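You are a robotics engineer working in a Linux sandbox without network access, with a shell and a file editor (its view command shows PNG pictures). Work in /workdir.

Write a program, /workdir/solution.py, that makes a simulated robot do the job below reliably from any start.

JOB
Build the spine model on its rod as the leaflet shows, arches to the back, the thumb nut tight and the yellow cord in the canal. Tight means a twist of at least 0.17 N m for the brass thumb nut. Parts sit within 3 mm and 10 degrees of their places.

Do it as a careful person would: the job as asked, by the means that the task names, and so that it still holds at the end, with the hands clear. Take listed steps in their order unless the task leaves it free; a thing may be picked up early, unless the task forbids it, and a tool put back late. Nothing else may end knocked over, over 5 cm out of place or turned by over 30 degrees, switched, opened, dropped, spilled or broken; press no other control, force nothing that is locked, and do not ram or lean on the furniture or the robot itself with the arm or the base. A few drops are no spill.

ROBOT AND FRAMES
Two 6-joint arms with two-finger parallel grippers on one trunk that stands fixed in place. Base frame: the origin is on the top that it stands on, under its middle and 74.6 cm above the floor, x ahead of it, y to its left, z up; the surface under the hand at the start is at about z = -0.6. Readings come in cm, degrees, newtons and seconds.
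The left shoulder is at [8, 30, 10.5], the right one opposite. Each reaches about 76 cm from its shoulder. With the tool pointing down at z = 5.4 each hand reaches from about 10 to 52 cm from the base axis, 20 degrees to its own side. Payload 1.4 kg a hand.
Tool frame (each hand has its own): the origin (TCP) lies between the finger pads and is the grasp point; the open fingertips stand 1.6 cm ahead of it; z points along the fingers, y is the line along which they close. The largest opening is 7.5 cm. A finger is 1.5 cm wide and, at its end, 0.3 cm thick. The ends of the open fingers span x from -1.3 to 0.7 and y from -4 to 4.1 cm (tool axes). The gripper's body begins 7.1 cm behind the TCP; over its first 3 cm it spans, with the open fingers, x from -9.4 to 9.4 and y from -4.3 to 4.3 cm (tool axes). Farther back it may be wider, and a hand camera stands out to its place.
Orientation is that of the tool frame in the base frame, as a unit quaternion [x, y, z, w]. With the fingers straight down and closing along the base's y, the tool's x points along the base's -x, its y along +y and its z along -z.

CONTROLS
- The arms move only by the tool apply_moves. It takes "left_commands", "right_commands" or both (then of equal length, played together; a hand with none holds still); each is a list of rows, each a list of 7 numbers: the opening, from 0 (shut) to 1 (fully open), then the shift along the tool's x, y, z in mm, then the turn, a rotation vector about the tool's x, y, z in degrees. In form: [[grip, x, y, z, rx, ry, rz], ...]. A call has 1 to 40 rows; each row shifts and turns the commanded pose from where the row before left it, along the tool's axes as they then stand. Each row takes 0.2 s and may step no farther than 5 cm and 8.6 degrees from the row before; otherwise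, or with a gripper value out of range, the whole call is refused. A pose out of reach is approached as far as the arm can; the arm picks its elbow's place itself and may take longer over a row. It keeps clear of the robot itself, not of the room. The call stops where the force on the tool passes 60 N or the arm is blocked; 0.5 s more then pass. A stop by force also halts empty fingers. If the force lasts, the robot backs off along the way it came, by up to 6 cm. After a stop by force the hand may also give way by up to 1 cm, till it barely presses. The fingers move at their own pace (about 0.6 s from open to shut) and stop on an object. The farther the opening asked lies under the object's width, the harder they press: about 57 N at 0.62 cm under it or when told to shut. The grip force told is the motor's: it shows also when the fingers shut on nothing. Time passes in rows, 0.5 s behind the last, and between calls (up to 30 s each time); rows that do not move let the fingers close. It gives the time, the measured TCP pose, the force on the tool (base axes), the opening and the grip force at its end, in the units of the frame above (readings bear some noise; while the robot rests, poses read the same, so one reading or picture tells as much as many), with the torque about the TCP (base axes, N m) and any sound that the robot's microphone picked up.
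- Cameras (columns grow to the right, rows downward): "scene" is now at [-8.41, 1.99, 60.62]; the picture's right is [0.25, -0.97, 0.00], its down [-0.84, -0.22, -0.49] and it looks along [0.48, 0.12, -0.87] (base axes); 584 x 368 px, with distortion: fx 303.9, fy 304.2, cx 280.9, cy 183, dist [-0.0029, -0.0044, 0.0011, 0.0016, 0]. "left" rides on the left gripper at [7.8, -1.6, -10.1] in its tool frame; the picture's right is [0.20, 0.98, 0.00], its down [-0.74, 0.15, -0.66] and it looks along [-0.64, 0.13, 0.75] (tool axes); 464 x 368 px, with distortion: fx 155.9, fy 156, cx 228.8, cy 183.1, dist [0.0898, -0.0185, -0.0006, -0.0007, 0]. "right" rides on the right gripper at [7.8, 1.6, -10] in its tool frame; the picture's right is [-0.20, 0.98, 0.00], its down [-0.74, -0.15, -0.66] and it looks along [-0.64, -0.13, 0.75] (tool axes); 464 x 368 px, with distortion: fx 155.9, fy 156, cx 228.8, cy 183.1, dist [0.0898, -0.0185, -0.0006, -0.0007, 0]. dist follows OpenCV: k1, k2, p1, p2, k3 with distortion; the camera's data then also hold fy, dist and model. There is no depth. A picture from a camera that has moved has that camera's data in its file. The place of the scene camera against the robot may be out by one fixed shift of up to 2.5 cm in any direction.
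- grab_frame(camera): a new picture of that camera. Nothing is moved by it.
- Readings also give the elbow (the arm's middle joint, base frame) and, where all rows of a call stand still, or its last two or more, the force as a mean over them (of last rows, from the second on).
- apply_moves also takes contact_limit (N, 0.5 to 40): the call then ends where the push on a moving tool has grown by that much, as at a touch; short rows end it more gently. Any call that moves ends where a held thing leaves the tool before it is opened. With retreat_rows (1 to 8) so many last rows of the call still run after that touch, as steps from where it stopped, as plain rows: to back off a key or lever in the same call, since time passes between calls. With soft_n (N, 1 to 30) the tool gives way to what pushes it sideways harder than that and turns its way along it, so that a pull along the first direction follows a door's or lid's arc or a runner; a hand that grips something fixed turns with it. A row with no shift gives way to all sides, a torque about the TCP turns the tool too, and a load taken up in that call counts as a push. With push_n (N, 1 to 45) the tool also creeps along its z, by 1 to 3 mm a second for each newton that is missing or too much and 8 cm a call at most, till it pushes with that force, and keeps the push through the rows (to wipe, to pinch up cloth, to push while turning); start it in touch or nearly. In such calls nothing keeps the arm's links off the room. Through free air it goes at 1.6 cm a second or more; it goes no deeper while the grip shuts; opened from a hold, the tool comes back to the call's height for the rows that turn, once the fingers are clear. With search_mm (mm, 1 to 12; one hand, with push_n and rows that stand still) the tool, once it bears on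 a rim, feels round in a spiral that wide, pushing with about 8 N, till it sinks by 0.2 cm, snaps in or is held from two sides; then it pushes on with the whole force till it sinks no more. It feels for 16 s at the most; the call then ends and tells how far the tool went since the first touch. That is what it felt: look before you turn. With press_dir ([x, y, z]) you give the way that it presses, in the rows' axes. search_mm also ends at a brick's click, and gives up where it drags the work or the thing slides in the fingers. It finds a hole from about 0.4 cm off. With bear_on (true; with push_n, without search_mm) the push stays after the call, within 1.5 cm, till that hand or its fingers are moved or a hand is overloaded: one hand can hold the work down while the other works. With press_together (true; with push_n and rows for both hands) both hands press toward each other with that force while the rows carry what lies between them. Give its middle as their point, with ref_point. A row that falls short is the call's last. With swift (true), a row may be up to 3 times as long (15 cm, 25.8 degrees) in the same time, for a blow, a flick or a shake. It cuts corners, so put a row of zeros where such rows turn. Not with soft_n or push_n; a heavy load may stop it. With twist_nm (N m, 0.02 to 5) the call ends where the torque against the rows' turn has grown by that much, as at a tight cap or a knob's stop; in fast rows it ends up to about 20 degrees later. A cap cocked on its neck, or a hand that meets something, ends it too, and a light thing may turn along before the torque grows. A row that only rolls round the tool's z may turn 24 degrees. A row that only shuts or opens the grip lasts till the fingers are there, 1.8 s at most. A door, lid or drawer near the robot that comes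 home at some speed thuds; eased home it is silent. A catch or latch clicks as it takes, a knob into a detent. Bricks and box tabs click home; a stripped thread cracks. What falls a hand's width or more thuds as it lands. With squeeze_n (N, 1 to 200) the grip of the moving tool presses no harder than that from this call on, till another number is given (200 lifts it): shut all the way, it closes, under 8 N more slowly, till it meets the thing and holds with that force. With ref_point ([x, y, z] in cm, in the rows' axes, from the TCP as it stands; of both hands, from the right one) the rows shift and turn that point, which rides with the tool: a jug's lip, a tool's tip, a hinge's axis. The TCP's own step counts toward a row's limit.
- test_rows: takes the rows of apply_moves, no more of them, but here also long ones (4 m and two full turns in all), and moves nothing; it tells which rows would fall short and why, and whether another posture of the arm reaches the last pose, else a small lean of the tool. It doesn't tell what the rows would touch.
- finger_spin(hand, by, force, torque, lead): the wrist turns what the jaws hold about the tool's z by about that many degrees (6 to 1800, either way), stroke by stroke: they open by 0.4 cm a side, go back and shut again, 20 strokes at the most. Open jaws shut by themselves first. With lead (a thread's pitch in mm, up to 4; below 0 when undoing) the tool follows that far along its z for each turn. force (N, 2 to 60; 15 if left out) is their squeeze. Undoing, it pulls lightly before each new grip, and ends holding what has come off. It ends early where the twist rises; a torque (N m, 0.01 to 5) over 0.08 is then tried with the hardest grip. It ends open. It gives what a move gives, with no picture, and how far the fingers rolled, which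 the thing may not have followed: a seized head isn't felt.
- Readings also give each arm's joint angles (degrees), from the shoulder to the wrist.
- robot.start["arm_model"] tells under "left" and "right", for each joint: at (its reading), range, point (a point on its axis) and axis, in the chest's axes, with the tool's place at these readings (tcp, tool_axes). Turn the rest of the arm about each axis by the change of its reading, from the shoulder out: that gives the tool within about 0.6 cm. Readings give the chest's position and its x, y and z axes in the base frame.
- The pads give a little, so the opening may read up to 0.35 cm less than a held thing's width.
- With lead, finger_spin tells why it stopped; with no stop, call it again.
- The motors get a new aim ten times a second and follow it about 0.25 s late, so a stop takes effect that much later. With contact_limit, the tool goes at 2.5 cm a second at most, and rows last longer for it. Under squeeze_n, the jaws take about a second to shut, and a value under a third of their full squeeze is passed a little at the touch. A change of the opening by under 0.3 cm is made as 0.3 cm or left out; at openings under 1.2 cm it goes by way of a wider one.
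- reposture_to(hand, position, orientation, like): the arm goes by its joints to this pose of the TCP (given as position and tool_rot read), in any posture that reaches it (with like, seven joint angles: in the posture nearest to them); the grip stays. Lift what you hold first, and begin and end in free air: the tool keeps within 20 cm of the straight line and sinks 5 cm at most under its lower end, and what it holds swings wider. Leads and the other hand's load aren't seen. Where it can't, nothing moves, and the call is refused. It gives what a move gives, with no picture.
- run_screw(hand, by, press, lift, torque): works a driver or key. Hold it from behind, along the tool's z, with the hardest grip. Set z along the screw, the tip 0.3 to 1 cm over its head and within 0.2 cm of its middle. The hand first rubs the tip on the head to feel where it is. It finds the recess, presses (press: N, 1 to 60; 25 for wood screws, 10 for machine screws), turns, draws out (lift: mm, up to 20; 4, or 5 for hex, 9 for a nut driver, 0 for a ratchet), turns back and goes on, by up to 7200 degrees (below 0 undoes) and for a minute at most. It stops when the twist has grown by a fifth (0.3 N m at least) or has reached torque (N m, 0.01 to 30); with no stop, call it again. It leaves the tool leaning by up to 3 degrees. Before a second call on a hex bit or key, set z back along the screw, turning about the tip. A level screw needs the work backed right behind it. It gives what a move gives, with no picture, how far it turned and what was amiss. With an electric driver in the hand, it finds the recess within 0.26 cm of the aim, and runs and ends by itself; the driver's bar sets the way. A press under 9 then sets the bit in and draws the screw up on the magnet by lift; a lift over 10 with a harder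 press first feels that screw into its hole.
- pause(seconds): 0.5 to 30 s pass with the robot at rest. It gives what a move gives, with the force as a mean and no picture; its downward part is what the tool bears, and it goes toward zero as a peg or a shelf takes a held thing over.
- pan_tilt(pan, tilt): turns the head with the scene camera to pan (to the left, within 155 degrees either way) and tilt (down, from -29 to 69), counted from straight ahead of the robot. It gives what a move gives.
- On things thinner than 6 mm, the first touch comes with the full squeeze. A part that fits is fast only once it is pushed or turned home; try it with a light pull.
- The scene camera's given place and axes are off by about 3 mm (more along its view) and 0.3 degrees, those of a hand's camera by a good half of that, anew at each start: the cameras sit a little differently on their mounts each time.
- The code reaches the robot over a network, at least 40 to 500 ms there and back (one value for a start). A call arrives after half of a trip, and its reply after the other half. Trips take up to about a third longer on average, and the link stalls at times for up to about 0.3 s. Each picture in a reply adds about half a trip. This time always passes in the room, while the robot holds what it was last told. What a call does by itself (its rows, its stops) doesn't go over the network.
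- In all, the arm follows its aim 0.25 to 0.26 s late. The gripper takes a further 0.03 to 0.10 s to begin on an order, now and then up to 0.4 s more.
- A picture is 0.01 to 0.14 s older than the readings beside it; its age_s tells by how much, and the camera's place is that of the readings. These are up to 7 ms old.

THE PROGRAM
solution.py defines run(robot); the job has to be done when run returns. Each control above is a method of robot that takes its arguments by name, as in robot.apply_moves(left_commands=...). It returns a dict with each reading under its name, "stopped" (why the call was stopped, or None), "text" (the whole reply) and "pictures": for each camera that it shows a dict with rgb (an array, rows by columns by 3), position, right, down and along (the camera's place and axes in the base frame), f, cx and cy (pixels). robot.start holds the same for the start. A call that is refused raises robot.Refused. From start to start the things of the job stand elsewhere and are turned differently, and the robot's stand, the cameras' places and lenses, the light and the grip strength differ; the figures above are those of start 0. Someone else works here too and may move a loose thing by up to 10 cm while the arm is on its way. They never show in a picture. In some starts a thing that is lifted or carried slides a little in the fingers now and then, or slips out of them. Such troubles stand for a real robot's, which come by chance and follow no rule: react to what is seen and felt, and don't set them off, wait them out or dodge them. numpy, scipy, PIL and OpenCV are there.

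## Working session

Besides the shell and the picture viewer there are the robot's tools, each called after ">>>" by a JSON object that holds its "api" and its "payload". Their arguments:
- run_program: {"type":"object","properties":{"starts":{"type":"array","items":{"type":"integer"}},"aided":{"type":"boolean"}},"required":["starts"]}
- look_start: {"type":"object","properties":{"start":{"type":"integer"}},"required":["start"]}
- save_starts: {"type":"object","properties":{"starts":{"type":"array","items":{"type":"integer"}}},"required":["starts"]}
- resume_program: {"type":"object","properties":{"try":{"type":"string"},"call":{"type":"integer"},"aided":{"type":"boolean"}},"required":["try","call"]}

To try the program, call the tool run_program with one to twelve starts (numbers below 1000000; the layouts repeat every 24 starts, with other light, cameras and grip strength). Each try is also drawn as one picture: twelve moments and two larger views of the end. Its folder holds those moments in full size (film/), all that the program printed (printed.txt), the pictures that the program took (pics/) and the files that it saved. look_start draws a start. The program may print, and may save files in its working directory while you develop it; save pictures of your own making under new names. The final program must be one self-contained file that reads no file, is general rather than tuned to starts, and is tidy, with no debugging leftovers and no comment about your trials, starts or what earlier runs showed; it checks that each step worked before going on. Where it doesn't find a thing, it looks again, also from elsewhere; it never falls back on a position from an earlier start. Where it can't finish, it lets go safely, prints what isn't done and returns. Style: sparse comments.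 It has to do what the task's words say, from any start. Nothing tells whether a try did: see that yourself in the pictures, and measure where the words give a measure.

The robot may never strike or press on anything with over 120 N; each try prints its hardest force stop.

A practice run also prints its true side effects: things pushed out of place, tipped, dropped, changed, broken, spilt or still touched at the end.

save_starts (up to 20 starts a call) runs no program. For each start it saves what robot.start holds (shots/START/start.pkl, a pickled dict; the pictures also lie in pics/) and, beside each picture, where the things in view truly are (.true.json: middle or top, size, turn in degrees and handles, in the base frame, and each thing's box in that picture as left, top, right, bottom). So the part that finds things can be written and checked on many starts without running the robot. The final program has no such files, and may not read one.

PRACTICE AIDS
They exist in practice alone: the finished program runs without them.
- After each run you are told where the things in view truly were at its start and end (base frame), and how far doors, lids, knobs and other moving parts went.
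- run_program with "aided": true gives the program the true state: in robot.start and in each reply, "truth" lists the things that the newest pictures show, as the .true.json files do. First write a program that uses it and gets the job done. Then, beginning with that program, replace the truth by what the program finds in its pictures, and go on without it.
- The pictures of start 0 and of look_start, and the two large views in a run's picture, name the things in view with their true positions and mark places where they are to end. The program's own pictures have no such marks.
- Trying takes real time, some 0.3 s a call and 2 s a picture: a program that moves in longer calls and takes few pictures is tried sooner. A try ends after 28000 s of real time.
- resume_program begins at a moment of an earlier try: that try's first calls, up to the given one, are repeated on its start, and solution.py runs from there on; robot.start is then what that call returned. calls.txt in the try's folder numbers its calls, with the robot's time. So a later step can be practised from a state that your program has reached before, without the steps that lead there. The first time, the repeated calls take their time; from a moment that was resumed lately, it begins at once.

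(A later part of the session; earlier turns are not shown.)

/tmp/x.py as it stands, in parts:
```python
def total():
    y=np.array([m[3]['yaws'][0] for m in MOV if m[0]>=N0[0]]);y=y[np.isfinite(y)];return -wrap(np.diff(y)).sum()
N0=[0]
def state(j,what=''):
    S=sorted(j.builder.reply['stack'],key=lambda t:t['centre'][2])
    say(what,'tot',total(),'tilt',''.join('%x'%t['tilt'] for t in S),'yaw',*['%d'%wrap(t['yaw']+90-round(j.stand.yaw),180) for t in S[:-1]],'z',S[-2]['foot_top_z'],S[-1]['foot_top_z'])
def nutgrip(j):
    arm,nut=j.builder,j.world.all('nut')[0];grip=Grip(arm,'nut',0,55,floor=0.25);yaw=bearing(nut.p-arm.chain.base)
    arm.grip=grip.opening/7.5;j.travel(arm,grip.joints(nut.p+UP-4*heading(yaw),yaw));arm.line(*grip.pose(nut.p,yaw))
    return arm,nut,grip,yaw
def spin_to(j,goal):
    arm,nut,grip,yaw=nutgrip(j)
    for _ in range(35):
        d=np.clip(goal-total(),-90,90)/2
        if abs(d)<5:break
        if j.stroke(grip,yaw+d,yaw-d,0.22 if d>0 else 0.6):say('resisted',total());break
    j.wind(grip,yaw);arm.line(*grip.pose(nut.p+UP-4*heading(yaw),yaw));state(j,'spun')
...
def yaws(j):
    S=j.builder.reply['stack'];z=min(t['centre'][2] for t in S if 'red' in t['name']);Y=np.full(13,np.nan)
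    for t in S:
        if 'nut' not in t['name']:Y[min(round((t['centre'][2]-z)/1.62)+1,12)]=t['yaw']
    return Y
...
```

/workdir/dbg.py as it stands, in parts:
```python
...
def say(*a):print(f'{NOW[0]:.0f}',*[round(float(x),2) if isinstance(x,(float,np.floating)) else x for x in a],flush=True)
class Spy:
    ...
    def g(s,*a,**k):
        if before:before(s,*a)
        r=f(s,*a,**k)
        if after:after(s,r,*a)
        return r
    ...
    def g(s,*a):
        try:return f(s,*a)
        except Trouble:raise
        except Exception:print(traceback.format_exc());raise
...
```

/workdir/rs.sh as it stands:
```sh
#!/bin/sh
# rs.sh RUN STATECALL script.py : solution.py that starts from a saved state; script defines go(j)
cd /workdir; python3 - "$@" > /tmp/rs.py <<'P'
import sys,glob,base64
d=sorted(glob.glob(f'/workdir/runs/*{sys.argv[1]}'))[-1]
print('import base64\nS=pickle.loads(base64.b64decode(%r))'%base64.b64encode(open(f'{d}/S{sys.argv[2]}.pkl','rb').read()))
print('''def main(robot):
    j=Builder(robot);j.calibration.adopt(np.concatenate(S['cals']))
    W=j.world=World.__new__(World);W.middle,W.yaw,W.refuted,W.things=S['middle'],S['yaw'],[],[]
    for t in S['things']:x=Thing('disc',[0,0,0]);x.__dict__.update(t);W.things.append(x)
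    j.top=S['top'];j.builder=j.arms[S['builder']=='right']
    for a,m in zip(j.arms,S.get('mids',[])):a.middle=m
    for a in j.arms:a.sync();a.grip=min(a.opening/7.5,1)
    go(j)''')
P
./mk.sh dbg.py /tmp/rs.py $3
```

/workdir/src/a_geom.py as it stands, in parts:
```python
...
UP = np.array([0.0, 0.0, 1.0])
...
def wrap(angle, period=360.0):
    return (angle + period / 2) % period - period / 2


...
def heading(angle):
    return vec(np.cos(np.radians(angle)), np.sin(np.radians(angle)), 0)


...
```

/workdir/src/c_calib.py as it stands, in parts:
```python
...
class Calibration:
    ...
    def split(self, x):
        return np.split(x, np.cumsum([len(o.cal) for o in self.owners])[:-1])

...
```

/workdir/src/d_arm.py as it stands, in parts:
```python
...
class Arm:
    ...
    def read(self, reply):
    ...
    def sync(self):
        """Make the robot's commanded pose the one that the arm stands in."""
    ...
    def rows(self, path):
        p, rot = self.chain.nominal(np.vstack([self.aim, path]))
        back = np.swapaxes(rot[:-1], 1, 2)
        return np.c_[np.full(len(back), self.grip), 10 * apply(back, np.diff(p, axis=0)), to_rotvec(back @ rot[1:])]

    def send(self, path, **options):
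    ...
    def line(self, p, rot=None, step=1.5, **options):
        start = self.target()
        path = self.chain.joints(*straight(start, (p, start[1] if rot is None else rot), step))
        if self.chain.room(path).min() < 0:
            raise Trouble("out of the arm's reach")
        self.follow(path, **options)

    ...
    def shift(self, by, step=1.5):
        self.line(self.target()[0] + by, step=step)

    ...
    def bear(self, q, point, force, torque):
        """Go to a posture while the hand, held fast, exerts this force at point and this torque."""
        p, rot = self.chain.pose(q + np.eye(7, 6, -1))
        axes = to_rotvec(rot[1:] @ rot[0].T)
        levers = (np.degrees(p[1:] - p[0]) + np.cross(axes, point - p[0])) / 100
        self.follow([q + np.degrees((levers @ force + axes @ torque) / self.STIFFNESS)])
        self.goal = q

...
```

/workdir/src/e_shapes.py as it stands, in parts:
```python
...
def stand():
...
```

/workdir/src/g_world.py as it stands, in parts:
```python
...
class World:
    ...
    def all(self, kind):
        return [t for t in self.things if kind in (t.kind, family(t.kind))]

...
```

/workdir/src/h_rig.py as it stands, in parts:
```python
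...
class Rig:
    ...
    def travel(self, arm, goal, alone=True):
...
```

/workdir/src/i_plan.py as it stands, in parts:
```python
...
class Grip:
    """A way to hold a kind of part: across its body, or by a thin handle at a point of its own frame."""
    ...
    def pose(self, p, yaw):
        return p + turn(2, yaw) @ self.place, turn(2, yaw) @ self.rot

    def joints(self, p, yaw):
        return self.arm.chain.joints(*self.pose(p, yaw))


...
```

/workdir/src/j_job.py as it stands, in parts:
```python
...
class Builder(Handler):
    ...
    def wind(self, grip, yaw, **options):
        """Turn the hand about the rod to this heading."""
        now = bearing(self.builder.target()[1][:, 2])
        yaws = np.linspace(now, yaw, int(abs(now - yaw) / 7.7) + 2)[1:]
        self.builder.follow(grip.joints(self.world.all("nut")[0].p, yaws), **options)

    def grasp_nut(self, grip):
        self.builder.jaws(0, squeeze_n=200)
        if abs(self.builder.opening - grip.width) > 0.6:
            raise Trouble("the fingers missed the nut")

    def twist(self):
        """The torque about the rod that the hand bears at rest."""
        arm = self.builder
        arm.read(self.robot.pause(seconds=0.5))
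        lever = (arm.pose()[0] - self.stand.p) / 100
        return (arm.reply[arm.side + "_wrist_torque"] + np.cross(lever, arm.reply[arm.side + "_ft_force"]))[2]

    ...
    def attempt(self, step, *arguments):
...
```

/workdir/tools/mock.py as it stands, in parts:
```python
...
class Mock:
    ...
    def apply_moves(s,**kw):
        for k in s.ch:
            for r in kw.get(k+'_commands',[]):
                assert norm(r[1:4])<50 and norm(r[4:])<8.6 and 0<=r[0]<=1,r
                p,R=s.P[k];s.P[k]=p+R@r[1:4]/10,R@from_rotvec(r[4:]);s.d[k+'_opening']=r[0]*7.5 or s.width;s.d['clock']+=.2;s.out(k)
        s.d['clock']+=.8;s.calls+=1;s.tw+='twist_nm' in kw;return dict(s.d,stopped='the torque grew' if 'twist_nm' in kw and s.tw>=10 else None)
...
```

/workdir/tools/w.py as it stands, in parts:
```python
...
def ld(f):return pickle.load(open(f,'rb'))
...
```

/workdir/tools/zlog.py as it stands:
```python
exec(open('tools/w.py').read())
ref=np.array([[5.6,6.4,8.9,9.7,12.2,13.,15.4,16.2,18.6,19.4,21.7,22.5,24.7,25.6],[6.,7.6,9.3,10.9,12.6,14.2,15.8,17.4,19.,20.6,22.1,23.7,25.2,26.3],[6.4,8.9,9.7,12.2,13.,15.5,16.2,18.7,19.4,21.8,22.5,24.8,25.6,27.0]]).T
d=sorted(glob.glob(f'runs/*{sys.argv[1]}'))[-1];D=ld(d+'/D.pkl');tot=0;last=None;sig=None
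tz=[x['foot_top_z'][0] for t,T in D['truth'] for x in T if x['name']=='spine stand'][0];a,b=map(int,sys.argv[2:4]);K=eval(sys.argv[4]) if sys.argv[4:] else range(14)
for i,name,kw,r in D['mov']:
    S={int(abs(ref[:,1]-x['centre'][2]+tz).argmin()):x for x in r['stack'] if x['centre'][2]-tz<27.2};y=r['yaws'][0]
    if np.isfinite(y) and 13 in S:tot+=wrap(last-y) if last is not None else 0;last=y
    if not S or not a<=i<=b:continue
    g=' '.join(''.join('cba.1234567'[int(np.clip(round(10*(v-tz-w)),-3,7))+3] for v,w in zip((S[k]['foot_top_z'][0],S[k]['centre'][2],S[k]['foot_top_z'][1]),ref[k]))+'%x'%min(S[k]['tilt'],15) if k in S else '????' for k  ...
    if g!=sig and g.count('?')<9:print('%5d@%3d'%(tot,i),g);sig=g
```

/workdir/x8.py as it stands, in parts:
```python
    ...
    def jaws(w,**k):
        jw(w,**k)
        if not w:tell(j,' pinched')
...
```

```bash
cd /workdir
cat >> x10.py <<'E'
def steps(j,n,d,press,most=1.0):
    arm,nut,grip,yaw=nutgrip(j);y=yaw+n*d/2
    j.wind(grip,y+7*np.sign(d));j.wind(grip,y);f=j.twist();j.grasp_nut(grip);F=[];t=0
    try:
        for s in range(n+1):
            arm.bear(grip.joints(nut.p,y-s*d),nut.p,-press*UP,0*UP);t=j.twist()-f;F.append('%d:%d'%(total(),100*t))
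            if abs(t)>most:break
        arm.send([arm.q])
    except Trouble as e:say(e)
    say('steps',press,*F);arm.jaws(grip.opening);arm.sync();j.wind(grip,yaw);arm.line(*grip.pose(nut.p+UP-4*heading(yaw),yaw))
def clamp(j,kind='green'):
    arm,t=j.builder,j.world.all(kind)[0];g=Grip(arm,kind,0,67);y=j.stand.yaw;p=t.p-0.7*UP
    arm.grip=g.opening/7.5;j.travel(arm,g.joints(p-5*heading(y),y));arm.line(*g.pose(p,y));arm.jaws(0,squeeze_n=25);Y=[];T=[]
    for d in(4,-4,0):arm.line(*g.pose(p,y+d));Y.append(yaws(j));T.append(j.twist())
    say(total(),kind,'moved',*['%.0f'%v for v in wrap(Y[0]-Y[1])],'T',(T[1]-T[0])/2)
    arm.jaws(g.opening);arm.shift(-5*heading(y))
def swift(j):
    arm,nut,grip,yaw=nutgrip(j);j.wind(grip,yaw+48);j.grasp_nut(grip);path=grip.joints(nut.p,yaw+np.array([24,0,-24,-48]))
    arm.read(j.robot.apply_moves(**{arm.side+'_commands':arm.rows(path).tolist()},swift=True));arm.aim=arm.goal=path[-1]
    arm.jaws(grip.opening);arm.sync();j.wind(grip,yaw);arm.line(*grip.pose(nut.p+UP-4*heading(yaw),yaw));state(j,'swift')
E
cat > /tmp/g.py <<'E'
def go(j):
    j.rod_known=True;j.attempt(j.mount,'nut');N0[0]=j.robot.n;state(j,'mounted')
    spin_to(j,2100);steps(j,10,4,28);clamp(j);steps(j,10,4,28);clamp(j)
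    spin_to(j,2060);swift(j);steps(j,6,4,10)
    spin_to(j,2300);clamp(j);steps(j,12,7,10,.3);steps(j,12,4,10,.3);clamp(j);steps(j,12,2,28);clamp(j);steps(j,10,-1,10)
E
cat x10.py /tmp/g.py > /tmp/x.py; ./rs.sh 041_start111 411 /tmp/x.py
```

```text
(no output)
```

>>> {"api": "resume_program", "payload": {"try": "041_start111", "call": 411, "aided": true}}

```text
start 111: the program ran to its end; ended at 1333 s after 419 calls; force stops 0; side effects: none; picture: runs/048_start111/film.png
truly, at the start (base frame, cm): spinal disc middle [53.7, -31.6, -0.4], turned 20.0 degrees; red tipped vertebra middle [39.8, 16.0, 0.4], turned -76.0 degrees; spinal disc middle [36.8, -55.5, -0.4], turned 14.0 degrees; orange tipped vertebra middle [20.0, -3.8, 0.4], turned -41.0 degrees; spinal disc middle [25.7, -30.1, -0.4], turned -159.0 degrees; yellow tipped vertebra middle [19.7, 33.7, 0.4], turned 55.0 degrees; spinal disc middle [55.1, -14.3, -0.4], turned -39.0 degrees; green tipped vertebra middle [41.4, 4.1, 0.4], turned 86.0 degrees; spinal disc middle [24.1, -58.0, -0.4], turned 2.0 degrees; blue tipped vertebra middle [36.7, 31.0, 0.4], turned -69.0 degrees; spinal disc middle [49.0, -23.8, -0.4], turned 29.0 degrees; purple tipped vertebra middle [25.6, 14.2, 0.3], turned 160.0 degrees; black collar middle [38.9, -32.0, -0.4], turned 72.0 degrees; spinal cord model middle [59.6, -50.0, 0.0], turned -169.0 degrees; brass thumb nut middle [28.7, -47.4, -0.1], turned 85.0 degrees; leaflet middle [59.7, 15.7, 12.4], turned -81.0 degrees
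truly, at the end (base frame, cm): spinal disc middle [36.0, -12.5, 11.7], turned 99.0 degrees; red tipped vertebra middle [38.6, -12.1, 6.8], turned -81.0 degrees; spinal disc middle [35.9, -12.6, 18.1], turned 95.0 degrees; orange tipped vertebra middle [38.6, -12.1, 10.1], turned -81.0 degrees; spinal disc middle [36.0, -12.5, 14.9], turned -82.0 degrees; yellow tipped vertebra middle [38.7, -12.1, 13.4], turned -81.0 degrees; green tipped vertebra middle [38.7, -12.3, 16.6], turned -84.0 degrees; spinal disc middle [35.9, -12.6, 21.3], turned 95.0 degrees; blue tipped vertebra middle [38.7, -12.3, 19.7], turned -84.0 degrees; spinal disc middle [36.0, -12.6, 8.4], turned 99.0 degrees; purple tipped vertebra middle [38.8, -12.3, 22.8], turned -84.0 degrees; black collar middle [35.9, -12.5, 24.3], turned 78.0 degrees; spinal cord model middle [59.6, -50.0, 0.0], turned -169.0 degrees; brass thumb nut middle [35.9, -12.5, 25.5], turned -107.0 degrees; spine stand middle [37.1, -12.4, 12.8], turned -81.0 degrees
```

```bash
cd /workdir; grep -E 'tot|resist|Troub|Error|moved|steps|undo|final|!!' runs/048_start111/printed.txt | sed -E 's/ yaw .*//' | cut -c1-250
```

```text
785 mounted tot -0.0 tilt 0011111111110
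1011 spun tot 2100.0 tilt 0000000000000
1028   !! 161 stopped in row 1 (right hand): the arm was blocked; the commanded pose is now the measured one ['stops so far: 1', 'stopped in row 1 (right hand): the arm was blocked; the commanded pose is now the measured one']
1029 steps 28 2100:-10 2103:2 2107:0 2111:-4
1030   !! 163 None ['stops so far: 1']
1032   !! 165 None ['stops so far: 1']
1033   !! 166 None ['stops so far: 1']
1034   !! 167 None ['stops so far: 1']
1036   !! 168 None ['stops so far: 1']
1037   !! 169 None ['stops so far: 1']
1038   !! 170 None ['stops so far: 1']
1040   !! 172 None ['stops so far: 1']
1043   !! 174 None ['stops so far: 1']
1044 2115.0 green moved nan 0 0 0 0 1 1 8 6 7 7 6 7 T 0.05
1045   !! 176 None ['stops so far: 1']
1046   !! 177 None ['stops so far: 1']
1049   !! 178 None ['stops so far: 1']
1050   !! 179 None ['stops so far: 1']
1052   !! 180 None ['stops so far: 1']
1053   !! 181 None ['stops so far: 1']
1055   !! 183 None ['stops so far: 1']
1057   !! 184 None ['stops so far: 1']
1059   !! 186 None ['stops so far: 1']
1061   !! 188 None ['stops so far: 1']
1063   !! 190 None ['stops so far: 1']
1065   !! 192 stopped in row 1 (right hand): the arm was blocked; the commanded pose is now the measured one ['stops so far: 2', 'stopped in row 1 (right hand): the arm was blocked; the commanded pose is now the measured one']
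1066 steps 28 2115:-18 2118:-3 2122:-2 2126:-4
1067   !! 194 None ['stops so far: 2']
1069   !! 196 None ['stops so far: 2']
1070   !! 197 None ['stops so far: 2']
1072   !! 198 None ['stops so far: 2']
1073   !! 199 None ['stops so far: 2']
1075   !! 200 None ['stops so far: 2']
1076   !! 201 None ['stops so far: 2']
1078   !! 203 None ['stops so far: 2']
1080   !! 205 None ['stops so far: 2']
1081 2130.0 green moved nan 0 0 0 1 0 0 7 7 7 8 7 7 T 0.06
1082   !! 207 None ['stops so far: 2']
1084   !! 208 None ['stops so far: 2']
1086   !! 209 None ['stops so far: 2']
1088   !! 210 None ['stops so far: 2']
1089   !! 211 None ['stops so far: 2']
1090   !! 212 None ['stops so far: 2']
1093   !! 213 None ['stops so far: 2']
1094   !! 214 None ['stops so far: 2']
1097   !! 216 None ['stops so far: 2']
1098   !! 217 None ['stops so far: 2']
1098 spun tot 2060.0 tilt 0000000000000
1099   !! 218 None ['stops so far: 2']
1100   !! 219 None ['stops so far: 2']
1102   !! 220 None ['stops so far: 2']
1103   !! 221 None ['stops so far: 2']
1105   !! 222 None ['stops so far: 2']
1107   !! 223 None ['stops so far: 2']
1110   !! 225 None ['stops so far: 2']
1111   !! 226 None ['stops so far: 2']
1111 swift tot 2156.0 tilt 0000000000000
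1112   !! 227 None ['stops so far: 2']
1113   !! 228 None ['stops so far: 2']
1114   !! 229 None ['stops so far: 2']
1115   !! 230 None ['stops so far: 2']
1117   !! 232 None ['stops so far: 2']
1118   !! 233 None ['stops so far: 2']
1120   !! 235 None ['stops so far: 2']
1122   !! 237 None ['stops so far: 2']
1124   !! 239 None ['stops so far: 2']
1126   !! 241 None ['stops so far: 2']
1128   !! 243 None ['stops so far: 2']
1130   !! 245 None ['stops so far: 2']
1132   !! 247 None ['stops so far: 2']
1132 steps 10 2156:-13 2159:-4 2163:-8 2167:-9 2171:-8 2175:0 2179:0
1134   !! 248 None ['stops so far: 2']
1135   !! 250 None ['stops so far: 2']
1137   !! 251 None ['stops so far: 2']
1138   !! 252 None ['stops so far: 2']
1139   !! 253 None ['stops so far: 2']
1141   !! 254 None ['stops so far: 2']
1142   !! 255 None ['stops so far: 2']
1146   !! 256 None ['stops so far: 2']
1147   !! 257 None ['stops so far: 2']
1150   !! 259 None ['stops so far: 2']
1152   !! 260 None ['stops so far: 2']
1154   !! 261 None ['stops so far: 2']
1155   !! 262 None ['stops so far: 2']
1158   !! 264 None ['stops so far: 2']
1159   !! 265 None ['stops so far: 2']
1159 spun tot 2300.0 tilt 0000000000000
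1160   !! 266 None ['stops so far: 2']
1162   !! 267 None ['stops so far: 2']
1163   !! 268 None ['stops so far: 2']
1164   !! 269 None ['stops so far: 2']
1167   !! 271 None ['stops so far: 2']
1169   !! 273 None ['stops so far: 2']
1170 2299.0 green moved nan 0 3 2 3 3 3 7 7 7 7 7 7 T 0.18
1171   !! 275 None ['stops so far: 2']
1172   !! 276 None ['stops so far: 2']
1175   !! 277 None ['stops so far: 2']
1176   !! 278 None ['stops so far: 2']
1178   !! 279 None ['stops so far: 2']
1179   !! 280 None ['stops so far: 2']
1182   !! 282 None ['stops so far: 2']
1183   !! 283 None ['stops so far: 2']
1185   !! 285 None ['stops so far: 2']
1187   !! 287 None ['stops so far: 2']
1189   !! 289 None ['stops so far: 2']
1191   !! 291 None ['stops so far: 2']
1193   !! 293 None ['stops so far: 2']
1195   !! 295 None ['stops so far: 2']
1197   !! 297 None ['stops so far: 2']
1199   !! 299 None ['stops so far: 2']
1201   !! 301 None ['stops so far: 2']
1203   !! 303 None ['stops so far: 2']
1205   !! 305 None ['stops so far: 2']
1207   !! 307 None ['stops so far: 2']
1209   !! 309 None ['stops so far: 2']
1209 steps 10 2299:5 2306:14 2312:16 2320:16 2327:17 2334:12 2341:11 2348:14 2355:15 2362:13 2369:17 2377:15 2384:11
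1210   !! 310 None ['stops so far: 2']
1213   !! 312 None ['stops so far: 2']
1214   !! 313 None ['stops so far: 2']
1215   !! 314 None ['stops so far: 2']
1216   !! 315 None ['stops so far: 2']
1218   !! 316 None ['stops so far: 2']
1218   !! 317 None ['stops so far: 2']
1221   !! 319 None ['stops so far: 2']
1222   !! 320 None ['stops so far: 2']
1224   !! 322 None ['stops so far: 2']
1226   !! 324 None ['stops so far: 2']
1228   !! 326 None ['stops so far: 2']
1230   !! 328 None ['stops so far: 2']
1232   !! 330 None ['stops so far: 2']
1234   !! 332 None ['stops so far: 2']
1236   !! 334 None ['stops so far: 2']
1238   !! 336 None ['stops so far: 2']
1240   !! 338 None ['stops so far: 2']
1242   !! 340 None ['stops so far: 2']
1244   !! 342 None ['stops so far: 2']
1246   !! 344 None ['stops so far: 2']
1246 steps 10 2384:-13 2387:12 2391:16 2395:11 2399:16 2403:10 2406:12 2410:13 2415:18 2418:14 2422:12 2425:62
1247   !! 345 None ['stops so far: 2']
1249   !! 347 None ['stops so far: 2']
1250   !! 348 None ['stops so far: 2']
1252   !! 349 None ['stops so far: 2']
1253   !! 350 None ['stops so far: 2']
1255   !! 351 None ['stops so far: 2']
1256   !! 352 None ['stops so far: 2']
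1258   !! 354 None ['stops so far: 2']
1260   !! 356 None ['stops so far: 2']
1261 2425.0 green moved nan 4 3 4 4 4 4 4 4 4 4 4 4 T 0.18
1262   !! 358 None ['stops so far: 2']
1264   !! 359 None ['stops so far: 2']
1267   !! 360 None ['stops so far: 2']
1268   !! 361 None ['stops so far: 2']
1269   !! 362 None ['stops so far: 2']
1270   !! 363 None ['stops so far: 2']
1272   !! 365 None ['stops so far: 2']
1274   !! 366 None ['stops so far: 2']
1276   !! 368 None ['stops so far: 2']
1278   !! 370 stopped in row 1 (right hand): the arm was blocked; the commanded pose is now the measured one ['stops so far: 3', 'stopped in row 1 (right hand): the arm was blocked; the commanded pose is now the measured one']
1279 steps 28 2425:-22 2425:2
1280   !! 372 None ['stops so far: 3']
1282   !! 374 None ['stops so far: 3']
1284   !! 375 None ['stops so far: 3']
1285   !! 376 None ['stops so far: 3']
1286   !! 377 None ['stops so far: 3']
1288   !! 378 None ['stops so far: 3']
1289   !! 379 None ['stops so far: 3']
1291   !! 381 None ['stops so far: 3']
1293   !! 383 None ['stops so far: 3']
1295 2425.0 green moved nan 4 4 4 3 4 4 4 4 4 4 3 4 T 0.23
1296   !! 385 None ['stops so far: 3']
1297   !! 386 None ['stops so far: 3']
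1300   !! 387 None ['stops so far: 3']
1301   !! 388 None ['stops so far: 3']
1302   !! 389 None ['stops so far: 3']
1303   !! 390 None ['stops so far: 3']
1305   !! 392 None ['stops so far: 3']
1306   !! 393 None ['stops so far: 3']
1308   !! 395 None ['stops so far: 3']
1310   !! 397 None ['stops so far: 3']
1312   !! 399 None ['stops so far: 3']
1314   !! 401 None ['stops so far: 3']
1316   !! 403 None ['stops so far: 3']
1318   !! 405 None ['stops so far: 3']
1320   !! 407 None ['stops so far: 3']
1322   !! 409 None ['stops so far: 3']
1324   !! 411 None ['stops so far: 3']
1326   !! 413 None ['stops so far: 3']
1329   !! 415 None ['stops so far: 3']
1329 steps 10 2425:6 2424:-6 2423:-12 2422:-10 2421:-8 2420:-11 2420:-11 2418:-12 2417:-9 2416:-15 2415:-10
1330   !! 416 None ['stops so far: 3']
1331   !! 418 None ['stops so far: 3']
1333   !! 419 None ['stops so far: 3']
```

```bash
cd /workdir
python3 tools/zlog.py 048_start111 100 420 | awk '{k=substr($0,1,5); if(k!=p)print; p=k}' | head -24; echo; python3 tools/zlog.py 046_start117 100 230 | awk '{k=substr($0,1,5); if(k!=p)print; p=k}';python3 tools/zlog.py 047_start117 215 267 | awk '{k=substr($0,1,5); if(k!=p)print; p=k}'
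```

```text
 1350@100 ???? a..0 ...0 a..1 ...1 a..1 ..11 a..1 ..11 ba12 .112 ba12 ..12 3330
 1441@102 ???? a..0 ...0 a..1 ...1 a..1 ..11 a..1 ..11 b.12 .112 ba12 ..12 2220
 1531@107 ???? a..0 ...0 a..1 ...1 a..1 ...1 a..1 ..11 b.12 .112 ba12 ..12 2220
 1621@112 ???? a..0 ...0 a..0 ...1 a..1 ...1 a..1 ..11 b.12 .112 ba12 ..12 2220
 1711@117 ???? a..0 ...0 a..1 ...1 a..1 ...1 a..1 ..11 b.12 .112 ba12 ..12 2220
 1801@122 ???? a..0 ...0 a..1 ...1 a..1 ...1 a..1 ..11 b.12 .112 ba12 ..12 1110
 1891@127 ???? a..0 ...0 a..0 ...1 a..1 ...1 a..1 ..11 b.11 .111 aa12 ..12 1110
 1981@132 ???? a..0 ...0 a..0 a..1 a..1 ...1 a..1 ...1 a.11 .111 aa.1 ..11 1110
 1982@133 ???? a..0 ...0 a..0 a..1 a..1 ...1 a..1 ...1 a..1 .111 aa.1 ..11 1110
 2072@137 ???? a..0 ...0 a..0 a..0 a..1 ...1 a..1 ...1 a..1 ..11 .a.1 ..11 .110
 2098@142 ???? a..0 ...0 a..0 a..0 a..0 ...0 a..0 ...0 a..0 ..10 ...0 ...0 ...0
 2109@160 ???? ...0 ...0 a..0 ...0 a..0 ...0 ...0 ...0 ...0 ...0 ...0 ...0 ...0
 2113@174 ???? ...0 ...0 a..0 a..0 a..0 ...0 a..0 ...0 a..0 ..10 ...0 ...0 ...0
 2116@186 ???? ...0 ...0 a..0 a..0 a..0 ...0 ...0 ...0 ...0 ..10 ...0 ...0 ...0
 2128@203 ???? ...0 ...0 ...0 ...0 a..0 ...0 ...0 ...0 ...0 ...0 ...0 ...0 ...0
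 2058@213 ???? ...0 ...0 a..0 ...0 a..0 ...0 ...0 ...0 ...0 .110 ...0 ..10 1110
 2154@222 ???? ...0 ...0 a..0 ...0 a..0 ...0 ...0 ...0 ...0 ...0 ...0 ...0 ...0
 2157@235 ???? ...0 ...0 a..0 ...0 a..0 ...0 ..a0 ...0 ...0 ...0 ...0 ...0 ...0
 2165@239 ???? ...0 ...0 ...0 ...0 a..0 ...0 ..a0 ...0 ...0 ...0 ...0 ...0 ...0
 2169@241 ???? ...0 ...0 ...0 ...0 a.a0 ...0 ..a0 ...0 ...0 ...0 ...0 ...0 ...0
 2177@245 ???? ...0 ...0 ...0 a..0 a.a0 ...0 ..a0 ...0 ...0 ...0 .a.0 ...0 ...0
 2266@256 ???? ...0 ...0 a..0 aaa0 a.a0 ...0 ..a0 ...0 ...0 ...0 .a.0 .a.0 ...0
 2298@261 ???? ...0 aa.0 a..0 aaa0 a.a0 ...0 ..a0 ...0 ...0 ...0 .aa0 .a.0 ...0
 2300@271 ???? ...0 ...0 a..0 aaa0 a.a0 ...0 ..a0 ...0 aa.0 ...0 .aa0 .a.0 ...0

  805@100 ...0 a..0 aaa0 a..0 aaa0 a.a0 aaa0 a.a0 aaa0 aaa0 ...0 aaa0 .a.0 4440
  985@107 ...0 a..0 aaa0 a..0 aaa0 a.a0 aaa0 a.a0 aaa0 aaa0 ...0 aaa0 .a.0 3330
 1345@127 ...0 ...0 ...0 ...0 ...0 a..0 ...0 ..a0 ...0 ...0 ...0 ...0 ..10 2220
 1401@139 ...0 ...0 ...0 a..0 ...0 a..0 ...0 ...0 ...0 ...0 ...0 ...0 ...0 2220
 1390@164 ...0 ...0 ...0 ...0 ...0 a..0 ...0 ..a0 ...0 ...0 ...0 ...0 ..10 2220
 1750@180 ...0 ...0 ...0 ...0 ...0 a..0 ...0 ..a0 ...0 ...0 ...0 ...0 ..10 1110
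 2110@200 ...0 ...0 ...0 ...0 ...0 ...0 ...0 ..a0 ...0 ...0 ...0 ...0 ...0 ...0
 2138@205 ...0 ...0 ...0 ...0 ...0 a..0 ...0 ..a0 ...0 ...0 ...0 ...0 ...0 ...0
 2132@215 ...0 ...0 ...0 ...0 ...0 ...0 ...0 ..a0 ...0 ...0 ...0 ...0 ...0 ...0
 2135@217 ...0 ...0 ...0 ...0 ...0 a..0 ...0 ..a0 ...0 ...0 ...0 ...0 ...0 ...0
 2161@237 ...0 ...0 ...0 ...0 ...0 a.a0 ...0 ..a0 ...0 ...0 ...0 ...0 ...0 ...0
 2170@266 ...0 ...0 ...0 a..0 a..0 a..0 ...0 ...0 ...0 ...0 ...0 .a.0 ...0 ...0
```

```bash
cd /workdir && cat > tools/feat.py <<'E'
exec(open('tools/w.py').read())
R=ld('v/R.pkl')
for n,r in R.items():
    L=r['L'];D=ld(r['d']+'/D.pkl')
    op=lambda k:np.median([float(l.split('open')[1].split()[0]) for l in L if ' pick '+k in l and (' 0 5' in l)] or [0])
    gf=[m[3][s+'_gripper_force'] for m in D['mov'] for s in('left','right') if m[2].get('squeeze_n')==200 and s+'_commands' in m[2]]
    on=[m[3][s+'_opening'] for m in D['mov'] for s in('left','right') if m[2].get('squeeze_n')==200 and s+'_commands' in m[2]]
    print('%4s'%n,int(n)%24,'slip',sum('left the tool' in l or 'slid' in l for l in L),'track',sum(' track ' in l for l in L),'open',*['%.2f'%op(k) for k in('disc','red','green','purple','collar','nut')],'F',np.median(gf),np.median(on),'%.2f'%np.ptp(on),'t',r['t'][-2])
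E
python3 tools/feat.py
```

```text
  49 1 slip 0 track 0 open 4.32 5.03 4.45 4.05 2.04 2.38 F 56.9 2.35 0.17 t 1011.0
  53 5 slip 0 track 0 open 4.32 5.01 4.44 4.05 2.01 2.37 F 57.0 2.34 0.15 t 915.0
  68 20 slip 0 track 0 open 4.33 5.04 4.43 4.07 2.06 2.27 F 51.9 2.37 0.14 t 830.0
  70 22 slip 5 track 0 open 4.32 5.01 4.44 4.05 1.98 2.25 F 57.0 2.355 0.18 t 1087.0
  76 4 slip 0 track 0 open 4.32 5.01 4.44 4.05 1.98 2.37 F 50.0 2.35 0.16 t 964.0
 104 8 slip 0 track 1 open 4.34 5.02 4.45 4.03 1.95 2.21 F 56.150000000000006 2.355 0.18 t 876.0
  96 0 slip 0 track 0 open 4.31 5.02 4.43 4.05 2.05 2.38 F 57.0 2.33 0.16 t 1086.0
 108 12 slip 0 track 0 open 4.30 5.03 4.42 4.04 2.07 2.38 F 57.0 2.22 0.02 t 840.0
 109 13 slip 2 track 0 open 4.32 5.02 4.42 4.02 2.06 2.36 F 57.1 2.32 0.14 t 1093.0
 110 14 slip 0 track 0 open 4.32 5.02 4.42 4.03 1.95 2.41 F 50.1 2.34 0.17 t 766.0
 117 21 slip 0 track 0 open 4.32 5.00 4.42 4.01 1.94 2.38 F 54.0 2.35 0.17 t 1098.0
 119 23 slip 0 track 0 open 4.33 5.04 4.43 4.04 2.00 2.28 F 54.9 2.335 0.16 t 1340.0
  82 10 slip 0 track 1 open 4.32 5.04 4.44 4.05 2.00 2.37 F 49.9 2.32 0.16 t 1075.0
  54 6 slip 0 track 0 open 4.32 5.06 4.42 4.03 1.98 2.34 F 52.05 2.34 0.19 t 777.0
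 112 16 slip 0 track 0 open 4.32 5.01 4.44 4.05 2.02 2.25 F 56.0 2.35 0.19 t 813.0
  98 2 slip 0 track 0 open 4.32 5.04 4.44 4.03 2.09 2.23 F 59.0 2.34 0.17 t 1260.0
 105 9 slip 0 track 0 open 4.32 5.04 4.44 4.05 1.93 2.30 F 54.0 2.37 0.16 t 1411.0
 111 15 slip 0 track 0 open 4.34 5.05 4.46 4.06 2.01 2.39 F 60.1 2.33 0.16 t 1170.0
 113 17 slip 2 track 0 open 4.30 5.08 4.47 4.05 1.93 2.40 F 52.0 2.35 0.17 t 1399.0
 127 7 slip 0 track 0 open 4.34 5.02 4.42 4.06 2.00 2.39 F 50.0 2.37 0.15 t 852.0
 138 18 slip 2 track 1 open 4.34 5.04 4.45 4.03 1.99 2.27 F 53.0 2.35 0.17 t 1069.0
 115 19 slip 0 track 2 open 4.32 5.00 4.40 4.02 1.96 2.38 F 60.1 2.36 0.16 t 1629.0
```

```bash
cd /workdir && cat mk.sh && wc -l src/*.py
```

```text
#!/bin/sh
cd /workdir; cat src/[a-w]_*.py "$@" > solution.py; python3 -c "import ast;ast.parse(open('solution.py').read())"
  192 src/a_geom.py
  121 src/b_space.py
  144 src/c_calib.py
  133 src/d_arm.py
  141 src/e_shapes.py
  187 src/f_vision.py
  190 src/g_world.py
  193 src/h_rig.py
  264 src/i_plan.py
  278 src/j_job.py
 1843 total
```

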